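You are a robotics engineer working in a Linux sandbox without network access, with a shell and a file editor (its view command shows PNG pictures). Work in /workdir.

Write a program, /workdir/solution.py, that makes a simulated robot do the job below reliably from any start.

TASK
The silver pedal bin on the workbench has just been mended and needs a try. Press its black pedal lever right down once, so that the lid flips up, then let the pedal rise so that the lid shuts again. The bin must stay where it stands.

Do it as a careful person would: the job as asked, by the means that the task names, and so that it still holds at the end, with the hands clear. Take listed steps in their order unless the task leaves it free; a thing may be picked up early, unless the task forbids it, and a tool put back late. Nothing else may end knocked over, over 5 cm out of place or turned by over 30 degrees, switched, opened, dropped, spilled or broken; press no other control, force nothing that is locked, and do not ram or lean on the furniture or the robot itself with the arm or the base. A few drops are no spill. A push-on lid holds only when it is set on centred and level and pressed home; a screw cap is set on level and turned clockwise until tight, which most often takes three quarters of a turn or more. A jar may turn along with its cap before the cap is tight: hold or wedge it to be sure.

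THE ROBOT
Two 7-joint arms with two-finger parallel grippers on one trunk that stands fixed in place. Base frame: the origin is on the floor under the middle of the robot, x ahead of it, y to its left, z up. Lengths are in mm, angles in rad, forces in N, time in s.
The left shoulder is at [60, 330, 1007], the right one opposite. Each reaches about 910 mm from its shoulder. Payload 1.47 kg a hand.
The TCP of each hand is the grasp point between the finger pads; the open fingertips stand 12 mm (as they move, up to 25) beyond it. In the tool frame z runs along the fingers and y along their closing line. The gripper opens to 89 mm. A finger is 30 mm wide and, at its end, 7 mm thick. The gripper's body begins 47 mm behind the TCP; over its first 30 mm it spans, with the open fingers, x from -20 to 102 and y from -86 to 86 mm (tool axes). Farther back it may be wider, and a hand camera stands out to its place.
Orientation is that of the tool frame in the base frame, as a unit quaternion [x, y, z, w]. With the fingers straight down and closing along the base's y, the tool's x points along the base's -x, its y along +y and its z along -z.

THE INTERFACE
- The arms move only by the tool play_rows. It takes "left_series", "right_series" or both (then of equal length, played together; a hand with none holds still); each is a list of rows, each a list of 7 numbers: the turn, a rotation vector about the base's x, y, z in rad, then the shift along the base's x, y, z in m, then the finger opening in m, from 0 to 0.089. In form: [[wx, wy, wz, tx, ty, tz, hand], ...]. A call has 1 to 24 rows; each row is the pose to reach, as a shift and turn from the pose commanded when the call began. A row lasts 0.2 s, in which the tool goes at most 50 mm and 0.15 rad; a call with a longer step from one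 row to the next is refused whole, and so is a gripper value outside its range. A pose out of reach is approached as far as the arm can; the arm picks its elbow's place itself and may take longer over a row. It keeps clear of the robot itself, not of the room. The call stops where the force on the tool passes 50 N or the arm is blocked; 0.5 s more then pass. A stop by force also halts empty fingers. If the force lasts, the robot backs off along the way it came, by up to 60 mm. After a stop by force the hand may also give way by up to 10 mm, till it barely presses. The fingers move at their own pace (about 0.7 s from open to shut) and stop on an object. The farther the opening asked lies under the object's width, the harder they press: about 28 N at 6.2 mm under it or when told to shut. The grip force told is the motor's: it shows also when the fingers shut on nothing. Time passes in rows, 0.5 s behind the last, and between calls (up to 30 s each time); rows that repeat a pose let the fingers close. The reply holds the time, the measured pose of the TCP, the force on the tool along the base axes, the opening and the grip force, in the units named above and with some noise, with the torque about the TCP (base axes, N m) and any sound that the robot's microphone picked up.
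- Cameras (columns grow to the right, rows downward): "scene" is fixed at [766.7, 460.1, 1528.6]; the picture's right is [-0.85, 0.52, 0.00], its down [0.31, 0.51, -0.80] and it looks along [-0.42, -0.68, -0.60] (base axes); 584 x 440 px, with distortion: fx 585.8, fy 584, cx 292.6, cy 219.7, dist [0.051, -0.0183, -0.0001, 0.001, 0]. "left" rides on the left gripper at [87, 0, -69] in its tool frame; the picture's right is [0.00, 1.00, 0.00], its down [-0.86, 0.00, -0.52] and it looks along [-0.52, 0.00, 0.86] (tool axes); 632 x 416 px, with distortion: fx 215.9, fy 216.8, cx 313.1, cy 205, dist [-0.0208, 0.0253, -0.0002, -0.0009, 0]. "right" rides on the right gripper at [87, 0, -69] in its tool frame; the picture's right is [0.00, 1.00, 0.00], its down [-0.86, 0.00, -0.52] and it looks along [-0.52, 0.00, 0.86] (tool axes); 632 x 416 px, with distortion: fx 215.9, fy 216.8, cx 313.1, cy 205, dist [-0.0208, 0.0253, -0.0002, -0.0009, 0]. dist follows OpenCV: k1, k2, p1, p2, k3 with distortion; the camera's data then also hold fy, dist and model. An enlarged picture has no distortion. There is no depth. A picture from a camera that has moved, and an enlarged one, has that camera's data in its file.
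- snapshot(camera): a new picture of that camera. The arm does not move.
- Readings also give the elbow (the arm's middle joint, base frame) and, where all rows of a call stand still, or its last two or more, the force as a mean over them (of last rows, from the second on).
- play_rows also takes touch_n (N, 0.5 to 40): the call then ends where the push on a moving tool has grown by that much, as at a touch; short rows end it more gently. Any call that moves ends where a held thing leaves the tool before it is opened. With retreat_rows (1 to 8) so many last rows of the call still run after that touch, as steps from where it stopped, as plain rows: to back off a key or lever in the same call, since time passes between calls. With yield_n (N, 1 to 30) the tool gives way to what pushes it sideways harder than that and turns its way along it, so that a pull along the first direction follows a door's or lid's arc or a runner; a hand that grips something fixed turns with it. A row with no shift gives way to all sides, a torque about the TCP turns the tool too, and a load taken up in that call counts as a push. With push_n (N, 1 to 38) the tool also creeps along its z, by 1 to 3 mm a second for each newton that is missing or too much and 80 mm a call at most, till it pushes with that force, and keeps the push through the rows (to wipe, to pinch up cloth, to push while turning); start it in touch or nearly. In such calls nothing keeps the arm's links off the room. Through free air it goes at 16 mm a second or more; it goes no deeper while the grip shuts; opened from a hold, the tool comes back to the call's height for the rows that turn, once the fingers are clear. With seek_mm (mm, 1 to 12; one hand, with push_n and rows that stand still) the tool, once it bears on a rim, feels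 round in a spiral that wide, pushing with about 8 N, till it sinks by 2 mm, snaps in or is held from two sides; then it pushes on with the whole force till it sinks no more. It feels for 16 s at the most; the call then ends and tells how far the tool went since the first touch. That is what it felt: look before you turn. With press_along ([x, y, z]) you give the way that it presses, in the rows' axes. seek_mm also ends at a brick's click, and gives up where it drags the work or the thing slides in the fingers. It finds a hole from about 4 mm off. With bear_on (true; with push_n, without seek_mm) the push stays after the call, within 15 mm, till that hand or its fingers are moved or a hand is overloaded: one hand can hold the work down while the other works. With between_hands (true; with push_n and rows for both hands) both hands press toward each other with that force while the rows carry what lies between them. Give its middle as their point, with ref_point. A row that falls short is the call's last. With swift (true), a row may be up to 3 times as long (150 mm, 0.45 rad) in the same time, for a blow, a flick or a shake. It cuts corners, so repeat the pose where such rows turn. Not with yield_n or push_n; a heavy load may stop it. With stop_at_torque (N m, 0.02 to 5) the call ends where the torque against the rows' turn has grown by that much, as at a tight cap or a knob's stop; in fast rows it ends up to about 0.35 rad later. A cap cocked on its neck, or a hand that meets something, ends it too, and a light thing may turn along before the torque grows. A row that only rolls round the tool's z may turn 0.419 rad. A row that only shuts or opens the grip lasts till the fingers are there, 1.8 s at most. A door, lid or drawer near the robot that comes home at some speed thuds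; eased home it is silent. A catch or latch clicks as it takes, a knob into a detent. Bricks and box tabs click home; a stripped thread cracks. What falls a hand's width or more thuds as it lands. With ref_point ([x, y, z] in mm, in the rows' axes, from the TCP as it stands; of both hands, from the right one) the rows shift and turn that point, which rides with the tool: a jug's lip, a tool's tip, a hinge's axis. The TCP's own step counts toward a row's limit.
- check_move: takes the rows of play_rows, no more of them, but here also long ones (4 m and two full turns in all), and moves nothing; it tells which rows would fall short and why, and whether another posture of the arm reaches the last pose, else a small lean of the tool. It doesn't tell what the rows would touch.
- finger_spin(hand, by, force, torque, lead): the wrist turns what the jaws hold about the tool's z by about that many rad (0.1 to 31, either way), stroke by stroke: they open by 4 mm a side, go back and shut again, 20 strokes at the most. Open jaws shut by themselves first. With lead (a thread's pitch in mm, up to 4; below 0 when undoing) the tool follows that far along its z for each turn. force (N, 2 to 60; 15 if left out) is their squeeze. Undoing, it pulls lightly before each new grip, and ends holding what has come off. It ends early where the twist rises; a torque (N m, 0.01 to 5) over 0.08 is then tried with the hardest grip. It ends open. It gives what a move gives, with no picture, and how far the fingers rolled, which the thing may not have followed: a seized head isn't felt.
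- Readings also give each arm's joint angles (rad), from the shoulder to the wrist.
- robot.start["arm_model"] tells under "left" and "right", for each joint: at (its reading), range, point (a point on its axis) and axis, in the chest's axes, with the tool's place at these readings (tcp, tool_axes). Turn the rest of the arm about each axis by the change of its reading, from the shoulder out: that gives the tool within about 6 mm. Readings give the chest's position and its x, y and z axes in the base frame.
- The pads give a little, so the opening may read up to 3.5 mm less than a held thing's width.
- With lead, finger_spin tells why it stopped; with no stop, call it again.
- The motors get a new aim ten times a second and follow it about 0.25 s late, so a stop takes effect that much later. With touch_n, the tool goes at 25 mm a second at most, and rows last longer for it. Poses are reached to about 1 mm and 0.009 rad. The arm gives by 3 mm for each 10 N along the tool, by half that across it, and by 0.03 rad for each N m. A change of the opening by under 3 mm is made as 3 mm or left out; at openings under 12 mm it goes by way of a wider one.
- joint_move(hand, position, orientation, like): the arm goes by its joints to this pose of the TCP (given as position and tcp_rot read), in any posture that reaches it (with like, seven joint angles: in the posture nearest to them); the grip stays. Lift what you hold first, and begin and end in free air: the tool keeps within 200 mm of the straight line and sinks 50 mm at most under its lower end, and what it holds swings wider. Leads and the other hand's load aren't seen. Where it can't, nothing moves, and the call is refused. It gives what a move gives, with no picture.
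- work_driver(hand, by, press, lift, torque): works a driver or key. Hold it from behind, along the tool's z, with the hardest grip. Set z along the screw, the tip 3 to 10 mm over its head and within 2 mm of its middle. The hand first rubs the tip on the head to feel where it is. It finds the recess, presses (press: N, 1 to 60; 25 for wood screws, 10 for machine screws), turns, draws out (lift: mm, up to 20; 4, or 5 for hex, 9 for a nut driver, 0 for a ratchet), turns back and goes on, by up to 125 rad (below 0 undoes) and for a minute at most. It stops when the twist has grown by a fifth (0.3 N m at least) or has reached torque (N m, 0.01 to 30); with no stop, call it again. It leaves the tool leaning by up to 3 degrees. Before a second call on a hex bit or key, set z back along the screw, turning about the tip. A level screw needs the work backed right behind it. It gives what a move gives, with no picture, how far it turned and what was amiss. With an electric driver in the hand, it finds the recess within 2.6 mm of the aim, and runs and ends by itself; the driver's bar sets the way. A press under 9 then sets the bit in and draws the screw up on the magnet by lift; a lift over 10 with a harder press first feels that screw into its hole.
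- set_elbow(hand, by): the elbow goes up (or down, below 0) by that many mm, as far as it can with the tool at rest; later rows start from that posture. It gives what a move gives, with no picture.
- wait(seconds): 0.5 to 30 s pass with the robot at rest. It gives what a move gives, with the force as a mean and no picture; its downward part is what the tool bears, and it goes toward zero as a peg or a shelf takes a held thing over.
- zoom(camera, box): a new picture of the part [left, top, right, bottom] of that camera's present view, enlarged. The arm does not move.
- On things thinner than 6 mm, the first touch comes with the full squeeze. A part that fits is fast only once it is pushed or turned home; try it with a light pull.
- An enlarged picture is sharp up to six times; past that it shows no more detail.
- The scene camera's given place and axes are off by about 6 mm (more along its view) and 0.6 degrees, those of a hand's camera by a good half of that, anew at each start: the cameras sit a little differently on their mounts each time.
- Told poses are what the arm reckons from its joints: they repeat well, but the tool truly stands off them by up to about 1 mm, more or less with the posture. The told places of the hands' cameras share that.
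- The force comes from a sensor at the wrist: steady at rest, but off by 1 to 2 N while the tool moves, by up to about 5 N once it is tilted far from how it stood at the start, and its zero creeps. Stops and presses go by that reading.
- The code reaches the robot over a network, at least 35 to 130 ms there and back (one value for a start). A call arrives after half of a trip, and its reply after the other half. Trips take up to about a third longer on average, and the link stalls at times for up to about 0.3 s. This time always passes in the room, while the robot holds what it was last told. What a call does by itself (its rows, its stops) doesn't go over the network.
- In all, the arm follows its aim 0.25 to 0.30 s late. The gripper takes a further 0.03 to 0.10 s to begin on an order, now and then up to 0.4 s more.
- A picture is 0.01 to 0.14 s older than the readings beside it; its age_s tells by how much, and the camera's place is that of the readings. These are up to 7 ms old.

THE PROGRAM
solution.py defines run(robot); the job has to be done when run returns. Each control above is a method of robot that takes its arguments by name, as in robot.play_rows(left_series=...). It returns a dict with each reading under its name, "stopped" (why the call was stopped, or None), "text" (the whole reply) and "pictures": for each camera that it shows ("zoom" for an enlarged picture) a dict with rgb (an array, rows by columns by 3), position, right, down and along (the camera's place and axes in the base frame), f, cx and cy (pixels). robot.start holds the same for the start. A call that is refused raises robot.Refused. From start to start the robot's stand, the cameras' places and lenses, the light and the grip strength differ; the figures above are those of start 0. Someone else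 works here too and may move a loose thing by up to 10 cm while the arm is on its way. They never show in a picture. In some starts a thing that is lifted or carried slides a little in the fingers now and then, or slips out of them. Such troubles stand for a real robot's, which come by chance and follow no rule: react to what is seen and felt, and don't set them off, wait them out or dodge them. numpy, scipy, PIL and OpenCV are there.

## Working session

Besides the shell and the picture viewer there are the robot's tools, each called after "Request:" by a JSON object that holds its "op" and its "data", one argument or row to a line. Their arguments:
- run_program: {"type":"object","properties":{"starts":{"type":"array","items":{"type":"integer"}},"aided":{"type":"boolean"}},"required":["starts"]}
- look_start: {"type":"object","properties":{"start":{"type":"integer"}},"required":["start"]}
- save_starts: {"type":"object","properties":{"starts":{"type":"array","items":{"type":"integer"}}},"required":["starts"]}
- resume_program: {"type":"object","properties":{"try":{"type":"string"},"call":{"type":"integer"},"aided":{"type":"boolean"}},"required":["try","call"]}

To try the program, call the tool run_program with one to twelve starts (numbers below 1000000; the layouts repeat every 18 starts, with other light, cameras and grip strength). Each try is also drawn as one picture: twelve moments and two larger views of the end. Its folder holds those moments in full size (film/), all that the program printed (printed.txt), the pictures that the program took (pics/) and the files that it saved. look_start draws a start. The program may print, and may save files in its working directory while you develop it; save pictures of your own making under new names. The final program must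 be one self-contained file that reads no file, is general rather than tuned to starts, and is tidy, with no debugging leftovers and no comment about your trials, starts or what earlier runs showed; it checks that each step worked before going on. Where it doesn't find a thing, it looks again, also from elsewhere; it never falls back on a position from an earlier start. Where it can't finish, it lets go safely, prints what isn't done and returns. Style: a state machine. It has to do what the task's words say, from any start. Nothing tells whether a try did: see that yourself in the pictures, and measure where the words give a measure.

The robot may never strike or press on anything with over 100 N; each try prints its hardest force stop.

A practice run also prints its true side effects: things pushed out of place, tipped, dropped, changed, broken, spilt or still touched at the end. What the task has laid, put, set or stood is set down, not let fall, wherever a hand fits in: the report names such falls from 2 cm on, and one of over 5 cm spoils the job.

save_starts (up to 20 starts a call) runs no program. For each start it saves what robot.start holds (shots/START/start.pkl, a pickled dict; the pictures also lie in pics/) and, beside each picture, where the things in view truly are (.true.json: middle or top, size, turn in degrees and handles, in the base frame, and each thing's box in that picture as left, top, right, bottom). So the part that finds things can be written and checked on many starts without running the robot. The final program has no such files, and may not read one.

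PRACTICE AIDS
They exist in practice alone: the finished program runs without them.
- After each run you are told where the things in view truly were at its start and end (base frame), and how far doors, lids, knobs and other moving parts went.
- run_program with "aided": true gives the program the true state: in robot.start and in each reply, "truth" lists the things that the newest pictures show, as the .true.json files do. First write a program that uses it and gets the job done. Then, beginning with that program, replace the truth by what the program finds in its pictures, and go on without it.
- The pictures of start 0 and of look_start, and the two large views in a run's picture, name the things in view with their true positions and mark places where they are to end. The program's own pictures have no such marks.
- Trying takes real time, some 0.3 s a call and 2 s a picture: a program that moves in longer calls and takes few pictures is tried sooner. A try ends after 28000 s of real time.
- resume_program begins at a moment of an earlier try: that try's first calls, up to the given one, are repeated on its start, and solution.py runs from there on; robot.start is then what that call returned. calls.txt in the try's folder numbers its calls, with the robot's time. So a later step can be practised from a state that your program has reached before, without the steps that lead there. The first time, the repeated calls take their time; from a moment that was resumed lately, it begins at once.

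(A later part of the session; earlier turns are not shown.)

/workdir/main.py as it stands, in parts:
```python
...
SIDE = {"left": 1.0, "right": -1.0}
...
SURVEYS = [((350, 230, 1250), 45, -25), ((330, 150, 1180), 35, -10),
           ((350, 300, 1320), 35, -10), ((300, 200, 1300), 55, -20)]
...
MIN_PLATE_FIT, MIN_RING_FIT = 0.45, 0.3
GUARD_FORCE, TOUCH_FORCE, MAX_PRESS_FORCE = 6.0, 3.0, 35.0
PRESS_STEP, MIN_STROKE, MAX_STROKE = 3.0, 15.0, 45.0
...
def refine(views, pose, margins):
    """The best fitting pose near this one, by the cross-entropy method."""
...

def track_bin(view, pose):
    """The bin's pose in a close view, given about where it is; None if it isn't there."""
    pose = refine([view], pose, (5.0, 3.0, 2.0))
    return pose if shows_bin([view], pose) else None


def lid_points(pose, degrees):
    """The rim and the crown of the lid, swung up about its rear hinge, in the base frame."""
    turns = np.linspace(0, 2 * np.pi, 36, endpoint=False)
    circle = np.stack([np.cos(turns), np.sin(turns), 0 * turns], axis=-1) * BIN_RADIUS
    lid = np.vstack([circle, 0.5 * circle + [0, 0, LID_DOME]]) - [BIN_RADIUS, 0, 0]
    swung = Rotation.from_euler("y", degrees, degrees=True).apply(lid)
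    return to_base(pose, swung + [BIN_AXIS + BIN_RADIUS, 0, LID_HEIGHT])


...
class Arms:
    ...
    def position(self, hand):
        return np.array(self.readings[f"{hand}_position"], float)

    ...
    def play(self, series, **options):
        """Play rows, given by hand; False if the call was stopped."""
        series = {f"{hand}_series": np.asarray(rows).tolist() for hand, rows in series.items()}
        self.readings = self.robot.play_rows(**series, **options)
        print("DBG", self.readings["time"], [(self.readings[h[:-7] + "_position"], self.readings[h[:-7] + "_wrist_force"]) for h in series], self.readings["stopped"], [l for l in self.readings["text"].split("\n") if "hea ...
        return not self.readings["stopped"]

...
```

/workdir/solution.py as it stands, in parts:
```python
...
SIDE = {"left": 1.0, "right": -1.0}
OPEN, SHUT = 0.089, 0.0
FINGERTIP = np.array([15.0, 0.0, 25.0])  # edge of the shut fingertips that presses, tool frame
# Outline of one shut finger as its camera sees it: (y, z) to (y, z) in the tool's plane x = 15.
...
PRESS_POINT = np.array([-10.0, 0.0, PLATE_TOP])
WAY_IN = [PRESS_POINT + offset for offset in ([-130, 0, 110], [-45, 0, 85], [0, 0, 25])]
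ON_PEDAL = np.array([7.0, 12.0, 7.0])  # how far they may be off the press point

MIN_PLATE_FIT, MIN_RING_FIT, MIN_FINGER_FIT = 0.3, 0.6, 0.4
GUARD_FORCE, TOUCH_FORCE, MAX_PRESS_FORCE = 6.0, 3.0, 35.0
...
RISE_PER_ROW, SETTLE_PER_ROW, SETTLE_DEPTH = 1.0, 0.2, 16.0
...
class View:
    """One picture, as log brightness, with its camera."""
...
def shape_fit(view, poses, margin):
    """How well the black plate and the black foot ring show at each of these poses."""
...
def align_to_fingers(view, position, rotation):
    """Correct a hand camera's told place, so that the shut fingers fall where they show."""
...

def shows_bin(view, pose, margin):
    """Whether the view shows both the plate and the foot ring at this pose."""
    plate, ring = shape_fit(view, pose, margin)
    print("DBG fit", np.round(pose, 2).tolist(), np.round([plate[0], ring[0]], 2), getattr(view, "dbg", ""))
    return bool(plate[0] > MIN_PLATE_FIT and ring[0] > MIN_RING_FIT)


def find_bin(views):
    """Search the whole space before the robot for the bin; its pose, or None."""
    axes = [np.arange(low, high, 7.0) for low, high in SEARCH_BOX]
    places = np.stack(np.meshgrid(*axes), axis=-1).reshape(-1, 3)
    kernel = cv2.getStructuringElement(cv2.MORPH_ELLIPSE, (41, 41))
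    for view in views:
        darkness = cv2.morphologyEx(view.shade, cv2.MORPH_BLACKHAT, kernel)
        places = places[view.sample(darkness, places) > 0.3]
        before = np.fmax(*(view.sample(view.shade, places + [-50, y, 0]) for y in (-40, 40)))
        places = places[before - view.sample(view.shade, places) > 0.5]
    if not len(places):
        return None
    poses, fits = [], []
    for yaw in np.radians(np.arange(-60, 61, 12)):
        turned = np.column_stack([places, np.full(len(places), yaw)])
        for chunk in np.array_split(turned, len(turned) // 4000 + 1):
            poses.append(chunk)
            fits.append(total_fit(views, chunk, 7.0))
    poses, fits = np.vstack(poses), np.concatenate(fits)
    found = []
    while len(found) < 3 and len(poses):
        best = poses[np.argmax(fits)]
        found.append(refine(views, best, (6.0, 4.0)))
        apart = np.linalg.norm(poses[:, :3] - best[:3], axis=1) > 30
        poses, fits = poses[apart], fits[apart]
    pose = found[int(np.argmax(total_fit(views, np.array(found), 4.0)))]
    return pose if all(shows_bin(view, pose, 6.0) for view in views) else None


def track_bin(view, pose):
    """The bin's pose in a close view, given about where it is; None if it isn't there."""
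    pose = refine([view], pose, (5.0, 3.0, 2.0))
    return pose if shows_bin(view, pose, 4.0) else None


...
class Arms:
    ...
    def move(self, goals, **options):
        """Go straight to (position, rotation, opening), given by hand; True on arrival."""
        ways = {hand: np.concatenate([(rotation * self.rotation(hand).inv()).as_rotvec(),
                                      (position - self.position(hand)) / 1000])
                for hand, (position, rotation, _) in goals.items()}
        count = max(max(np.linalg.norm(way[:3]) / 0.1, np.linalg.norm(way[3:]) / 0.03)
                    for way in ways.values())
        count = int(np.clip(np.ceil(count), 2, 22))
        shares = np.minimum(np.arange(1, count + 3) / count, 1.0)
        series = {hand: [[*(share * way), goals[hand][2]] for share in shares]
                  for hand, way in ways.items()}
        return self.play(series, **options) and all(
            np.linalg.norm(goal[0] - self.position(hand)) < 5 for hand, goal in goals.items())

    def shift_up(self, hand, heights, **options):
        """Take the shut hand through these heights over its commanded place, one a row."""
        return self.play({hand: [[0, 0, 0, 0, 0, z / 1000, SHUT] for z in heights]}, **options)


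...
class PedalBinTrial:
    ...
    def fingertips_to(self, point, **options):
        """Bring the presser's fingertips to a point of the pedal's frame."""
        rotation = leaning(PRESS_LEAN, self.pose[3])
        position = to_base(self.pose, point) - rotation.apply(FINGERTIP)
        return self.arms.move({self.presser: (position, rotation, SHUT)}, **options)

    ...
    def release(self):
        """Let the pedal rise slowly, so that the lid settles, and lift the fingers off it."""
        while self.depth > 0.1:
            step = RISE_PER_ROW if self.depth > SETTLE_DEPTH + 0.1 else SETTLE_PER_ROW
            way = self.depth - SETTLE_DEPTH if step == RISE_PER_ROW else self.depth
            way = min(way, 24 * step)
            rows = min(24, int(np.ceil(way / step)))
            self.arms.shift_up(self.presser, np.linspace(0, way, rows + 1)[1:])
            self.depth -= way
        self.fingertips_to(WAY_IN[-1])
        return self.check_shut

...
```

```bash
cd /workdir; python3 - <<'E'
s=open('solution.py').read()
def rep(a,b):
    global s
    assert s.count(a)==1,(a,s.count(a))
    s=s.replace(a,b)
a=s.index('        while self.depth > 0.1:');b=s.index('        self.fingertips_to(WAY_IN[-1])\n')
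s=s[:a]+'''        depths = np.concatenate([np.arange(self.depth, SETTLE_DEPTH, -RISE_PER_ROW),
                                 np.arange(min(self.depth, SETTLE_DEPTH), 0, -SETTLE_PER_ROW), [0]])
        for rows in np.array_split(depths, len(depths) // MAX_ROWS + 1):
            self.arms.shift_up(self.presser, self.depth - rows)
            self.depth = rows[-1]
'''+s[b:]
rep("OPEN, SHUT = 0.089, 0.0","OPEN, SHUT = 0.089, 0.0\nMAX_ROWS = 24")
rep("np.clip(np.ceil(count), 2, 22)","np.clip(np.ceil(count), 2, MAX_ROWS - 2)")
rep("[-45, 0, 85]","[-35, 0, 110]")
a=s.index('def shows_bin');b=s.index('def find_bin')
s=s[:a]+'''def shows_bin(views, pose, margin):
    """Whether the views show both the plate and the foot ring at this pose."""
    plate, ring = np.mean([shape_fit(view, pose, margin) for view in views], axis=(0, 2))
    print("DBG fit", np.round(pose, 2).tolist(), np.round([plate, ring], 2), getattr(views[0], "dbg", ""))
    return bool(plate > MIN_PLATE_FIT and ring > MIN_RING_FIT)


'''+s[b:]
rep("return pose if all(shows_bin(view, pose, 6.0) for view in views) else None","return pose if shows_bin(views, pose, 6.0) else None")
rep("shows_bin(view, pose, 4.0)","shows_bin([view], pose, 4.0)")
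rep("= 0.3, 0.6, 0.4","= 0.3, 0.7, 0.4")
open('solution.py','w').write(s)
E
cat > t6.py <<'E'
import pickle,time,glob,numpy as np,solution as S,cv2
from scipy.spatial.transform import Rotation as R
S.print=lambda *a:None
rng=np.random.default_rng(1)
res={}
for run in sorted(glob.glob('runs/006_*')):
    P,log=pickle.load(open(f'{run}/log.pkl','rb'));T=np.r_[P,0]
    for t,c,p,pos,q in log:
        if t in('far','high','hover','touch'):
            v=S.View(p);S.align_to_fingers(v,pos,R.from_quat(q))
            for d in (5,10,15,20,30,45,70,100):
                a=rng.uniform(0,6.28)
                g=T+[d*np.cos(a),d*np.sin(a),rng.normal()*3,rng.normal()*.04]
                pose=S.track_bin(v,g)
                k='none' if pose is None else 'ok' if np.linalg.norm(pose[:3]-P)<(9 if t=='far' else 5) and abs(pose[3])<.04 else 'WRONG'
                res.setdefault((t,d),[]).append(k)
                if k=='WRONG':print(run,t,d,np.round(pose-T,2),np.round(np.ravel(S.shape_fit(v,pose,4)),2))
for k,v in res.items():print(k,{a:v.count(a) for a in set(v)},end='; ')
E
python3 t6.py
```

```text
runs/006_start0 far 70 [ 16.19  27.68 -12.51  -0.19] [0.31 0.89]
runs/006_start0 hover 70 [-58.91 -23.4   20.2   -0.07] [0.31 0.81]
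runs/006_start0 touch 30 [ 21.78  20.73 -11.57  -0.15] [0.3  0.98]
runs/006_start0 touch 70 [ 21.8   20.73 -11.58  -0.15] [0.3  0.98]
runs/006_start1 touch 45 [ 5.28 -4.77 -1.23  0.03] [0.33 0.98]
runs/006_start1 touch 70 [ 39.3   -1.29 -25.64   0.  ] [0.36 0.76]
runs/006_start3 touch 70 [  9.96 -10.44  -4.08   0.07] [0.35 0.98]
runs/006_start4 hover 70 [-4.525e+01 -1.675e+01  2.257e+01 -4.000e-02] [0.4  0.85]
runs/006_start4 touch 70 [ 40.08 -36.33 -23.74   0.25] [0.4  0.82]
runs/006_start5 touch 45 [  8.54 -10.16  -3.03   0.07] [0.38 0.98]
runs/006_start5 touch 100 [ 84.64 -40.78 -45.94   0.29] [0.45 0.76]
runs/006_start6 far 45 [ 16.33 -28.81 -10.99   0.19] [0.37 0.91]
runs/006_start6 hover 70 [ 17.86 -10.74 -13.31   0.05] [0.45 0.78]
runs/006_start7 far 100 [12.53 -0.29 -8.35 -0.  ] [0.49 0.98]
runs/006_start8 far 100 [ 16.7    2.12 -12.85  -0.04] [0.42 0.97]
runs/006_start8 high 70 [-3.86  0.51  4.08 -0.01] [0.56 0.87]
('far', 5) {'ok': 8}; ('far', 10) {'ok': 8}; ('far', 15) {'ok': 8}; ('far', 20) {'ok': 8}; ('far', 30) {'ok': 8}; ('far', 45) {'WRONG': 1, 'none': 1, 'ok': 6}; ('far', 70) {'WRONG': 1, 'none': 3, 'ok': 4}; ('far', 100) {'WRONG': 2, 'none': 6}; ('high', 5) {'ok': 8}; ('high', 10) {'ok': 8}; ('high', 15) {'ok': 8}; ('high', 20) {'ok': 8}; ('high', 30) {'ok': 8}; ('high', 45) {'none': 1, 'ok': 7}; ('high', 70) {'WRONG': 1, 'none': 5, 'ok': 2}; ('high', 100) {'none': 7, 'ok': 1}; ('hover', 5) {'ok': 8}; ('hover', 10) {'ok': 8}; ('hover', 15) {'ok': 8}; ('hover', 20) {'ok': 8}; ('hover', 30) {'ok': 8}; ('hover', 45) {'none': 1, 'ok': 7}; ('hover', 70) {'WRONG': 3, 'none': 5}; ('hover', 100) {'none': 8}; ('touch', 5) {'ok': 8}; ('touch', 10) {'ok': 8}; ('touch', 15) {'ok': 8}; ('touch', 20) {'none': 1, 'ok': 7}; ('touch', 30) {'WRONG': 1, 'none': 2, 'ok': 5};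 ('touch', 45) {'WRONG': 2, 'none': 3, 'ok': 3}; ('touch', 70) {'WRONG': 4, 'none': 4}; ('touch', 100) {'WRONG': 1, 'none': 6, 'ok': 1}; 
```

```bash
cd /workdir; python3 - <<'E'
s=open('solution.py').read()
a=s.index('def track_bin');b=s.index('def lid_points')
s=s[:a]+'''def track_bin(view, expected):
    """The bin's pose in a close view; None if it isn't about where it is expected."""
    pose = refine([view], expected, (5.0, 3.0, 2.0))
    near = np.linalg.norm(pose[:3] - expected[:3]) < MAX_JUMP
    return pose if near and shows_bin([view], pose, 4.0) else None


'''+s[b:]
s=s.replace("GUARD_FORCE, TOUCH","MAX_JUMP = 25.0\nGUARD_FORCE, TOUCH")
open('main.py','w').write(s)
s=s.replace('''        print("DBG", self.readings["time"]''','''        0 and print("DBG", self.readings["time"]''')
s+='''

class Test(PedalBinTrial):
    n=0
    def survey(self):
        SURVEYS.append(SURVEYS.pop(0)); self.n+=1
        r=super().survey(); print("SURVEY",self.n,SURVEYS[0],[self.arms.position(h) for h in SIDE],self.pose)
        if self.n==1: self.pose=self.pose+[-40,70,0,0]
        return r
    def aim(self):
        if self.n==2:
            self.pose=self.pose+[-30,-50,0,0]; self.fingertips_to(WAY_IN[-1])
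        return super().aim()
    def touch(self):
        if self.n==3:
            self.pose=self.pose+[-45,0,0,0]; self.fingertips_to(WAY_IN[-1])
        if self.n==4:
            self.pose=self.pose+[0,28,0,0]; self.fingertips_to(WAY_IN[-1])
        return super().touch()
    def start_over(self):
        print("START OVER",self.n); return super().start_over()
def run(robot): Test(robot).run()
'''
open('solution.py','w').write(s)
E
```

```text
(no output)
```

Request:
{"op": "run_program", "data": {
  "starts": [0,1,5],
  "aided": true
}}

```text
start 0: the program ran to its end; ended at 186 s after 87 calls; force stops 0; side effects: none; picture: runs/008_start0/film.png
truly, at the start (base frame, mm): pedal middle [655.0, -30.0, 939.0], turned to -0.0 degrees (shut 0.0, open 6.0)
truly, at the end (base frame, mm): pedal middle [655.0, -30.0, 939.0], turned to -0.0 degrees (shut 0.0, open 6.0); pedal bin middle [805.0, -30.0, 1072.0], turned -90.0 degrees; pedal bin lid middle [804.0, -30.0, 1263.0], turned to -0.0 degrees (shut 0.0, open 94.0); index card middle [640.0, -390.0, 901.0], turned -91.0 degrees; middle workbench drawer middle [768.0, 170.0, 776.0], slid to 0.0 (shut 0.0, open 515.0)
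truly, parts that move: pedal turns from 0 (shut) to 6 (open) degrees: -0 at the start, -0 to 6.5 on the way, -0 at the end; pedal bin lid turns from 0 (shut) to 94 (open) degrees: -0 at the start, -0 to 44.8 on the way, -0 at the end; middle workbench drawer slides from 0 (shut) to 515 (open) mm: 0 at the start, 0 to 0 on the way, 0 at the end
DBG fit [660.95, -30.24, 936.23, -0.02] [0.5  0.89] 
SURVEY 1 ((330, 150, 1180), 35, -10) [array([ 330.2,  149.8, 1179.9]), array([ 329.6, -150. , 1179.6])] [ 6.60952306e+02 -3.02374126e+01  9.36234974e+02 -1.74139353e-02]
START OVER 1
DBG fit [657.9, -30.04, 937.1, -0.01] [0.65 0.89] 
SURVEY 2 ((350, 300, 1320), 35, -10) [array([ 349.9,  300.1, 1320. ]), array([ 349.4, -300.1, 1320. ])] [ 6.57900243e+02 -3.00444721e+01  9.37101311e+02 -1.32464927e-02]
DBG fit [657.19, -30.65, 935.23, -0.01] [0.5  0.95] [ 0.64 -4.35 -8.01  0.85]
DBG fit [653.04, -30.86, 937.89, -0.0] [0.57 0.97] [ 0.46 -4.62 -7.74  0.85]
DBG fit [611.79, -80.17, 931.35, -0.13] [0.27 0.57] [ 0.31 -4.69 -7.92  0.86]
START OVER 2
DBG fit [658.67, -29.71, 938.5, -0.01] [0.58 0.88] 
SURVEY 3 ((300, 200, 1300), 55, -20) [array([ 300.3,  200.8, 1299.6]), array([ 299.8, -200.2, 1299.4])] [ 6.58667588e+02 -2.97130832e+01  9.38500846e+02 -1.29420275e-02]
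DBG fit [657.46, -31.25, 934.58, -0.0] [0.49 0.94] [ 0.45 -4.68 -7.99  0.85]
DBG fit [653.32, -31.1, 937.35, -0.0] [0.57 0.97] [ 0.49 -4.48 -8.    0.84]
DBG fit [652.75, -30.97, 938.56, 0.0] [0.6  0.97] [ 0.65 -4.62 -8.05  0.86]
START OVER 3
DBG fit [656.64, -28.32, 939.53, -0.02] [0.61 0.91] 
SURVEY 4 ((350, 230, 1250), 45, -25) [array([ 349.4,  230. , 1249.6]), array([ 349.9, -229.7, 1249.8])] [ 6.56636806e+02 -2.83248101e+01  9.39526222e+02 -2.00487907e-02]
DBG fit [656.37, -30.92, 935.9, -0.0] [0.5  0.93] [ 0.61 -4.44 -8.32  0.85]
DBG fit [652.73, -30.78, 937.94, -0.0] [0.57 0.97] [ 0.52 -4.48 -8.13  0.84]
DBG fit [653.0, -31.15, 938.73, 0.0] [0.58 0.96] [ 0.45 -4.26 -7.99  0.85]
DBG miss None
START OVER 4
DBG fit [657.91, -29.93, 937.96, -0.02] [0.51 0.87] 
SURVEY 5 ((330, 150, 1180), 35, -10) [array([ 329.7,  150.5, 1180. ]), array([ 329.7, -150. , 1180.2])] [ 6.57909620e+02 -2.99303730e+01  9.37963174e+02 -2.06187622e-02]
DBG fit [656.07, -30.86, 935.75, -0.01] [0.49 0.93] [ 0.36 -4.79 -8.45  0.85]
DBG fit [653.14, -30.72, 937.63, -0.0] [0.57 0.97] [ 0.72 -4.5  -8.    0.84]
DBG fit [653.01, -31.02, 938.8, 0.0] [0.58 0.96] [ 0.42 -4.48 -7.93  0.85]
DBG fit [653.53, -31.29, 939.6, 0.0] [0.45 0.96] [ 0.38 -3.82 -6.11  0.82]
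DBG miss [ 0.13771051  0.62881232 -1.88354797]
The pedal is at its stop, 29 mm down, under 16 N.
DBG lid 0.91 66
The lid is up, at about 66 degrees.
DBG shut 1529 0.0
DBG fit [652.95, -31.0, 938.84, 0.0] [0.6  0.96] [ 0.3  -4.5  -8.08  0.86]
Done: the pedal went right down once, the lid flipped up and shut again.

start 1: the program ran to its end; ended at 179 s after 86 calls; force stops 0; side effects: none; picture: runs/008_start1/film.png
truly, at the start (base frame, mm): pedal middle [605.0, 20.0, 939.0], turned to -0.0 degrees (shut 0.0, open 6.0); index card middle [590.0, -340.0, 901.0], turned -91.0 degrees; pedal bin lid middle [754.0, 20.0, 1263.0], turned to -0.0 degrees (shut 0.0, open 94.0)
truly, at the end (base frame, mm): pedal middle [605.0, 20.0, 939.0], turned to -0.0 degrees (shut 0.0, open 6.0); pedal bin middle [755.0, 20.0, 1072.0], turned -90.0 degrees; pedal bin lid middle [754.0, 20.0, 1263.0], turned to -0.0 degrees (shut 0.0, open 94.0); middle workbench drawer middle [718.0, 220.0, 776.0], slid to 0.0 (shut 0.0, open 515.0)
truly, parts that move: pedal turns from 0 (shut) to 6 (open) degrees: -0 at the start, -0 to 6.5 on the way, -0 at the end; pedal bin lid turns from 0 (shut) to 94 (open) degrees: -0 at the start, -0 to 37.5 on the way, -0 at the end; middle workbench drawer slides from 0 (shut) to 515 (open) mm: 0 at the start, 0 to 0 on the way, 0 at the end
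DBG fit [602.04, 18.29, 941.57, 0.0] [0.53 0.79] 
SURVEY 1 ((330, 150, 1180), 35, -10) [array([ 329.7,  149.9, 1180. ]), array([ 330.6, -149.9, 1180. ])] [6.02042533e+02 1.82938796e+01 9.41565587e+02 4.75680851e-03]
START OVER 1
DBG fit [601.44, 18.36, 942.18, 0.0] [0.67 0.9 ] 
SURVEY 2 ((350, 300, 1320), 35, -10) [array([ 350.3,  300.5, 1320.5]), array([ 349.9, -299.7, 1320.1])] [6.01440290e+02 1.83620534e+01 9.42180531e+02 3.41001039e-03]
DBG fit [609.65, 20.4, 936.38, -0.0] [0.51 0.96] [ 2.61  0.93 -1.22  0.86]
DBG fit [604.69, 20.17, 939.46, -0.0] [0.57 0.93] [ 2.59  0.68 -1.39  0.85]
START OVER 2
DBG fit [600.24, 17.0, 942.78, 0.01] [0.55 0.87] 
SURVEY 3 ((300, 200, 1300), 55, -20) [array([ 300.4,  200.4, 1299.9]), array([ 300.3, -200.1, 1300.2])] [6.00241307e+02 1.69968164e+01 9.42784017e+02 1.26902137e-02]
DBG fit [610.01, 19.97, 935.99, -0.0] [0.51 0.94] [ 2.24  0.77 -1.47  0.86]
DBG fit [605.02, 20.17, 939.29, -0.0] [0.58 0.93] [ 2.58  0.79 -1.32  0.86]
DBG fit [605.25, 20.24, 939.58, 0.0] [0.58 0.95] [ 2.76  0.55 -1.37  0.85]
START OVER 3
DBG fit [600.83, 19.52, 941.6, -0.01] [0.59 0.92] 
SURVEY 4 ((350, 230, 1250), 45, -25) [array([ 349.7,  230. , 1249.5]), array([ 349.6, -230.1, 1250. ])] [ 6.00828693e+02  1.95227368e+01  9.41595833e+02 -9.07814571e-03]
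DBG fit [611.38, 19.62, 935.0, 0.0] [0.5  0.97] [ 2.66  0.97 -1.14  0.86]
DBG fit [604.71, 20.24, 939.65, -0.0] [0.59 0.9 ] [ 2.64  0.91 -1.49  0.85]
DBG fit [605.04, 19.99, 939.38, 0.0] [0.59 0.94] [ 2.82  0.56 -1.27  0.84]
DBG miss None
START OVER 4
DBG fit [602.03, 18.3, 941.39, 0.01] [0.53 0.77] 
SURVEY 5 ((330, 150, 1180), 35, -10) [array([ 329.5,  149.6, 1179.6]), array([ 329.7, -150. , 1179.4])] [6.02032441e+02 1.82950654e+01 9.41389450e+02 5.55167018e-03]
DBG fit [610.46, 19.61, 935.65, 0.0] [0.52 0.96] [ 2.4   0.62 -1.17  0.86]
DBG fit [604.47, 20.34, 939.64, -0.0] [0.59 0.92] [ 2.56  0.38 -1.74  0.85]
DBG fit [605.33, 19.66, 939.41, 0.0] [0.59 0.94] [ 2.35  0.68 -1.16  0.83]
DBG fit [604.27, 19.95, 940.13, 0.0] [0.42 0.95] [ 2.45  0.84 -1.47  0.78]
DBG miss [-0.07668661  0.06705554 -1.62761472]
The pedal is at its stop, 29 mm down, under 14 N.
DBG lid 0.89 70
The lid is up, at about 70 degrees.
DBG shut 1662 0.0
DBG fit [605.06, 19.95, 939.67, -0.0] [0.56 0.92] [ 2.76  0.66 -1.53  0.85]
Done: the pedal went right down once, the lid flipped up and shut again.

start 5: the program ran to its end; ended at 175 s after 87 calls; force stops 0; side effects: none; picture: runs/008_start5/film.png
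truly, at the start (base frame, mm): pedal middle [555.0, -30.0, 939.0], turned to -0.0 degrees (shut 0.0, open 6.0); pedal bin lid middle [704.0, -30.0, 1263.0], turned to -0.0 degrees (shut 0.0, open 94.0); index card middle [540.0, -390.0, 901.0], turned -91.0 degrees; pedal bin middle [705.0, -30.0, 1072.0], turned -90.0 degrees
truly, at the end (base frame, mm): pedal middle [555.0, -30.0, 939.0], turned to -0.0 degrees (shut 0.0, open 6.0); pedal bin middle [705.0, -30.0, 1072.0], turned -90.0 degrees; pedal bin lid middle [704.0, -30.0, 1263.0], turned to -0.0 degrees (shut 0.0, open 94.0); index card middle [540.0, -390.0, 901.0], turned -91.0 degrees; middle workbench drawer middle [668.0, 170.0, 776.0], slid to 0.0 (shut 0.0, open 515.0)
truly, parts that move: pedal turns from 0 (shut) to 6 (open) degrees: -0 at the start, -0 to 6.5 on the way, -0 at the end; pedal bin lid turns from 0 (shut) to 94 (open) degrees: -0 at the start, -0 to 44.2 on the way, -0 at the end; middle workbench drawer slides from 0 (shut) to 515 (open) mm: 0 at the start, 0 to 0 on the way, 0 at the end
DBG fit [558.59, -27.76, 940.0, -0.02] [0.58 0.93] 
SURVEY 1 ((330, 150, 1180), 35, -10) [array([ 330. ,  149.7, 1179.9]), array([ 329.9, -149.7, 1180.4])] [ 5.58594564e+02 -2.77579323e+01  9.40001242e+02 -1.97688966e-02]
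START OVER 1
DBG fit [552.06, -26.88, 942.62, -0.0] [0.71 0.94] 
SURVEY 2 ((350, 300, 1320), 35, -10) [array([ 349.8,  300.3, 1319.9]), array([ 349.7, -299.6, 1320.8])] [ 5.52059863e+02 -2.68795885e+01  9.42618199e+02 -3.59276217e-04]
DBG fit [558.42, -29.24, 937.01, -0.0] [0.5  0.96] [ 2.86 -3.84  0.52  0.86]
DBG fit [553.07, -28.77, 940.57, -0.0] [0.56 0.92] [ 2.72 -4.01  0.58  0.86]
START OVER 2
DBG fit [558.33, -27.02, 937.31, -0.01] [0.62 0.93] 
SURVEY 3 ((300, 200, 1300), 55, -20) [array([ 300.3,  200.1, 1299.2]), array([ 300.4, -199.7, 1300. ])] [ 5.58332441e+02 -2.70172487e+01  9.37307060e+02 -1.40889400e-02]
DBG fit [557.25, -29.34, 937.29, -0.0] [0.51 0.95] [ 2.7  -3.95  0.45  0.86]
DBG fit [553.93, -28.93, 939.23, -0.01] [0.58 0.92] [ 2.69 -3.73  0.54  0.86]
DBG fit [553.46, -29.32, 940.34, -0.0] [0.59 0.95] [ 2.58 -4.02  0.48  0.86]
START OVER 3
DBG fit [555.54, -27.53, 940.03, -0.01] [0.66 0.97] 
SURVEY 4 ((350, 230, 1250), 45, -25) [array([ 349.6,  230. , 1250.5]), array([ 349.4, -229.9, 1250.3])] [ 5.55537937e+02 -2.75309538e+01  9.40033170e+02 -1.46481777e-02]
DBG fit [562.1, -30.64, 934.26, 0.0] [0.51 0.97] [ 2.74 -3.88  0.38  0.87]
DBG fit [553.26, -28.7, 940.68, -0.01] [0.57 0.92] [ 2.71 -3.86  0.82  0.85]
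DBG fit [553.54, -29.14, 940.18, -0.0] [0.59 0.95] [ 2.85 -4.    0.75  0.87]
DBG miss None
START OVER 4
DBG fit [558.95, -26.69, 939.68, -0.02] [0.59 0.94] 
SURVEY 5 ((330, 150, 1180), 35, -10) [array([ 330.1,  150.3, 1179.8]), array([ 329.9, -150. , 1179.7])] [ 5.58949959e+02 -2.66938465e+01  9.39677084e+02 -2.43445847e-02]
DBG fit [560.2, -30.32, 935.27, 0.0] [0.5  0.97] [ 2.73 -4.13  0.18  0.86]
DBG fit [552.6, -28.75, 941.08, -0.01] [0.56 0.92] [ 2.75 -3.86  0.32  0.85]
DBG fit [551.81, -29.47, 940.64, -0.02] [0.62 0.78] [ 2.58 -3.8   0.65  0.87]
DBG fit [552.43, -29.15, 941.25, -0.0] [0.44 0.95] [ 2.84 -3.84  0.36  0.82]
DBG miss [ 0.27697618  1.35107512 -2.33498157]
The pedal is at its stop, 29 mm down, under 17 N.
DBG lid 0.89 70
The lid is up, at about 70 degrees.
DBG shut 1715 0.0
DBG fit [553.37, -28.95, 940.21, -0.0] [0.58 0.94] [ 2.64 -4.05  0.18  0.87]
Done: the pedal went right down once, the lid flipped up and shut again.
```

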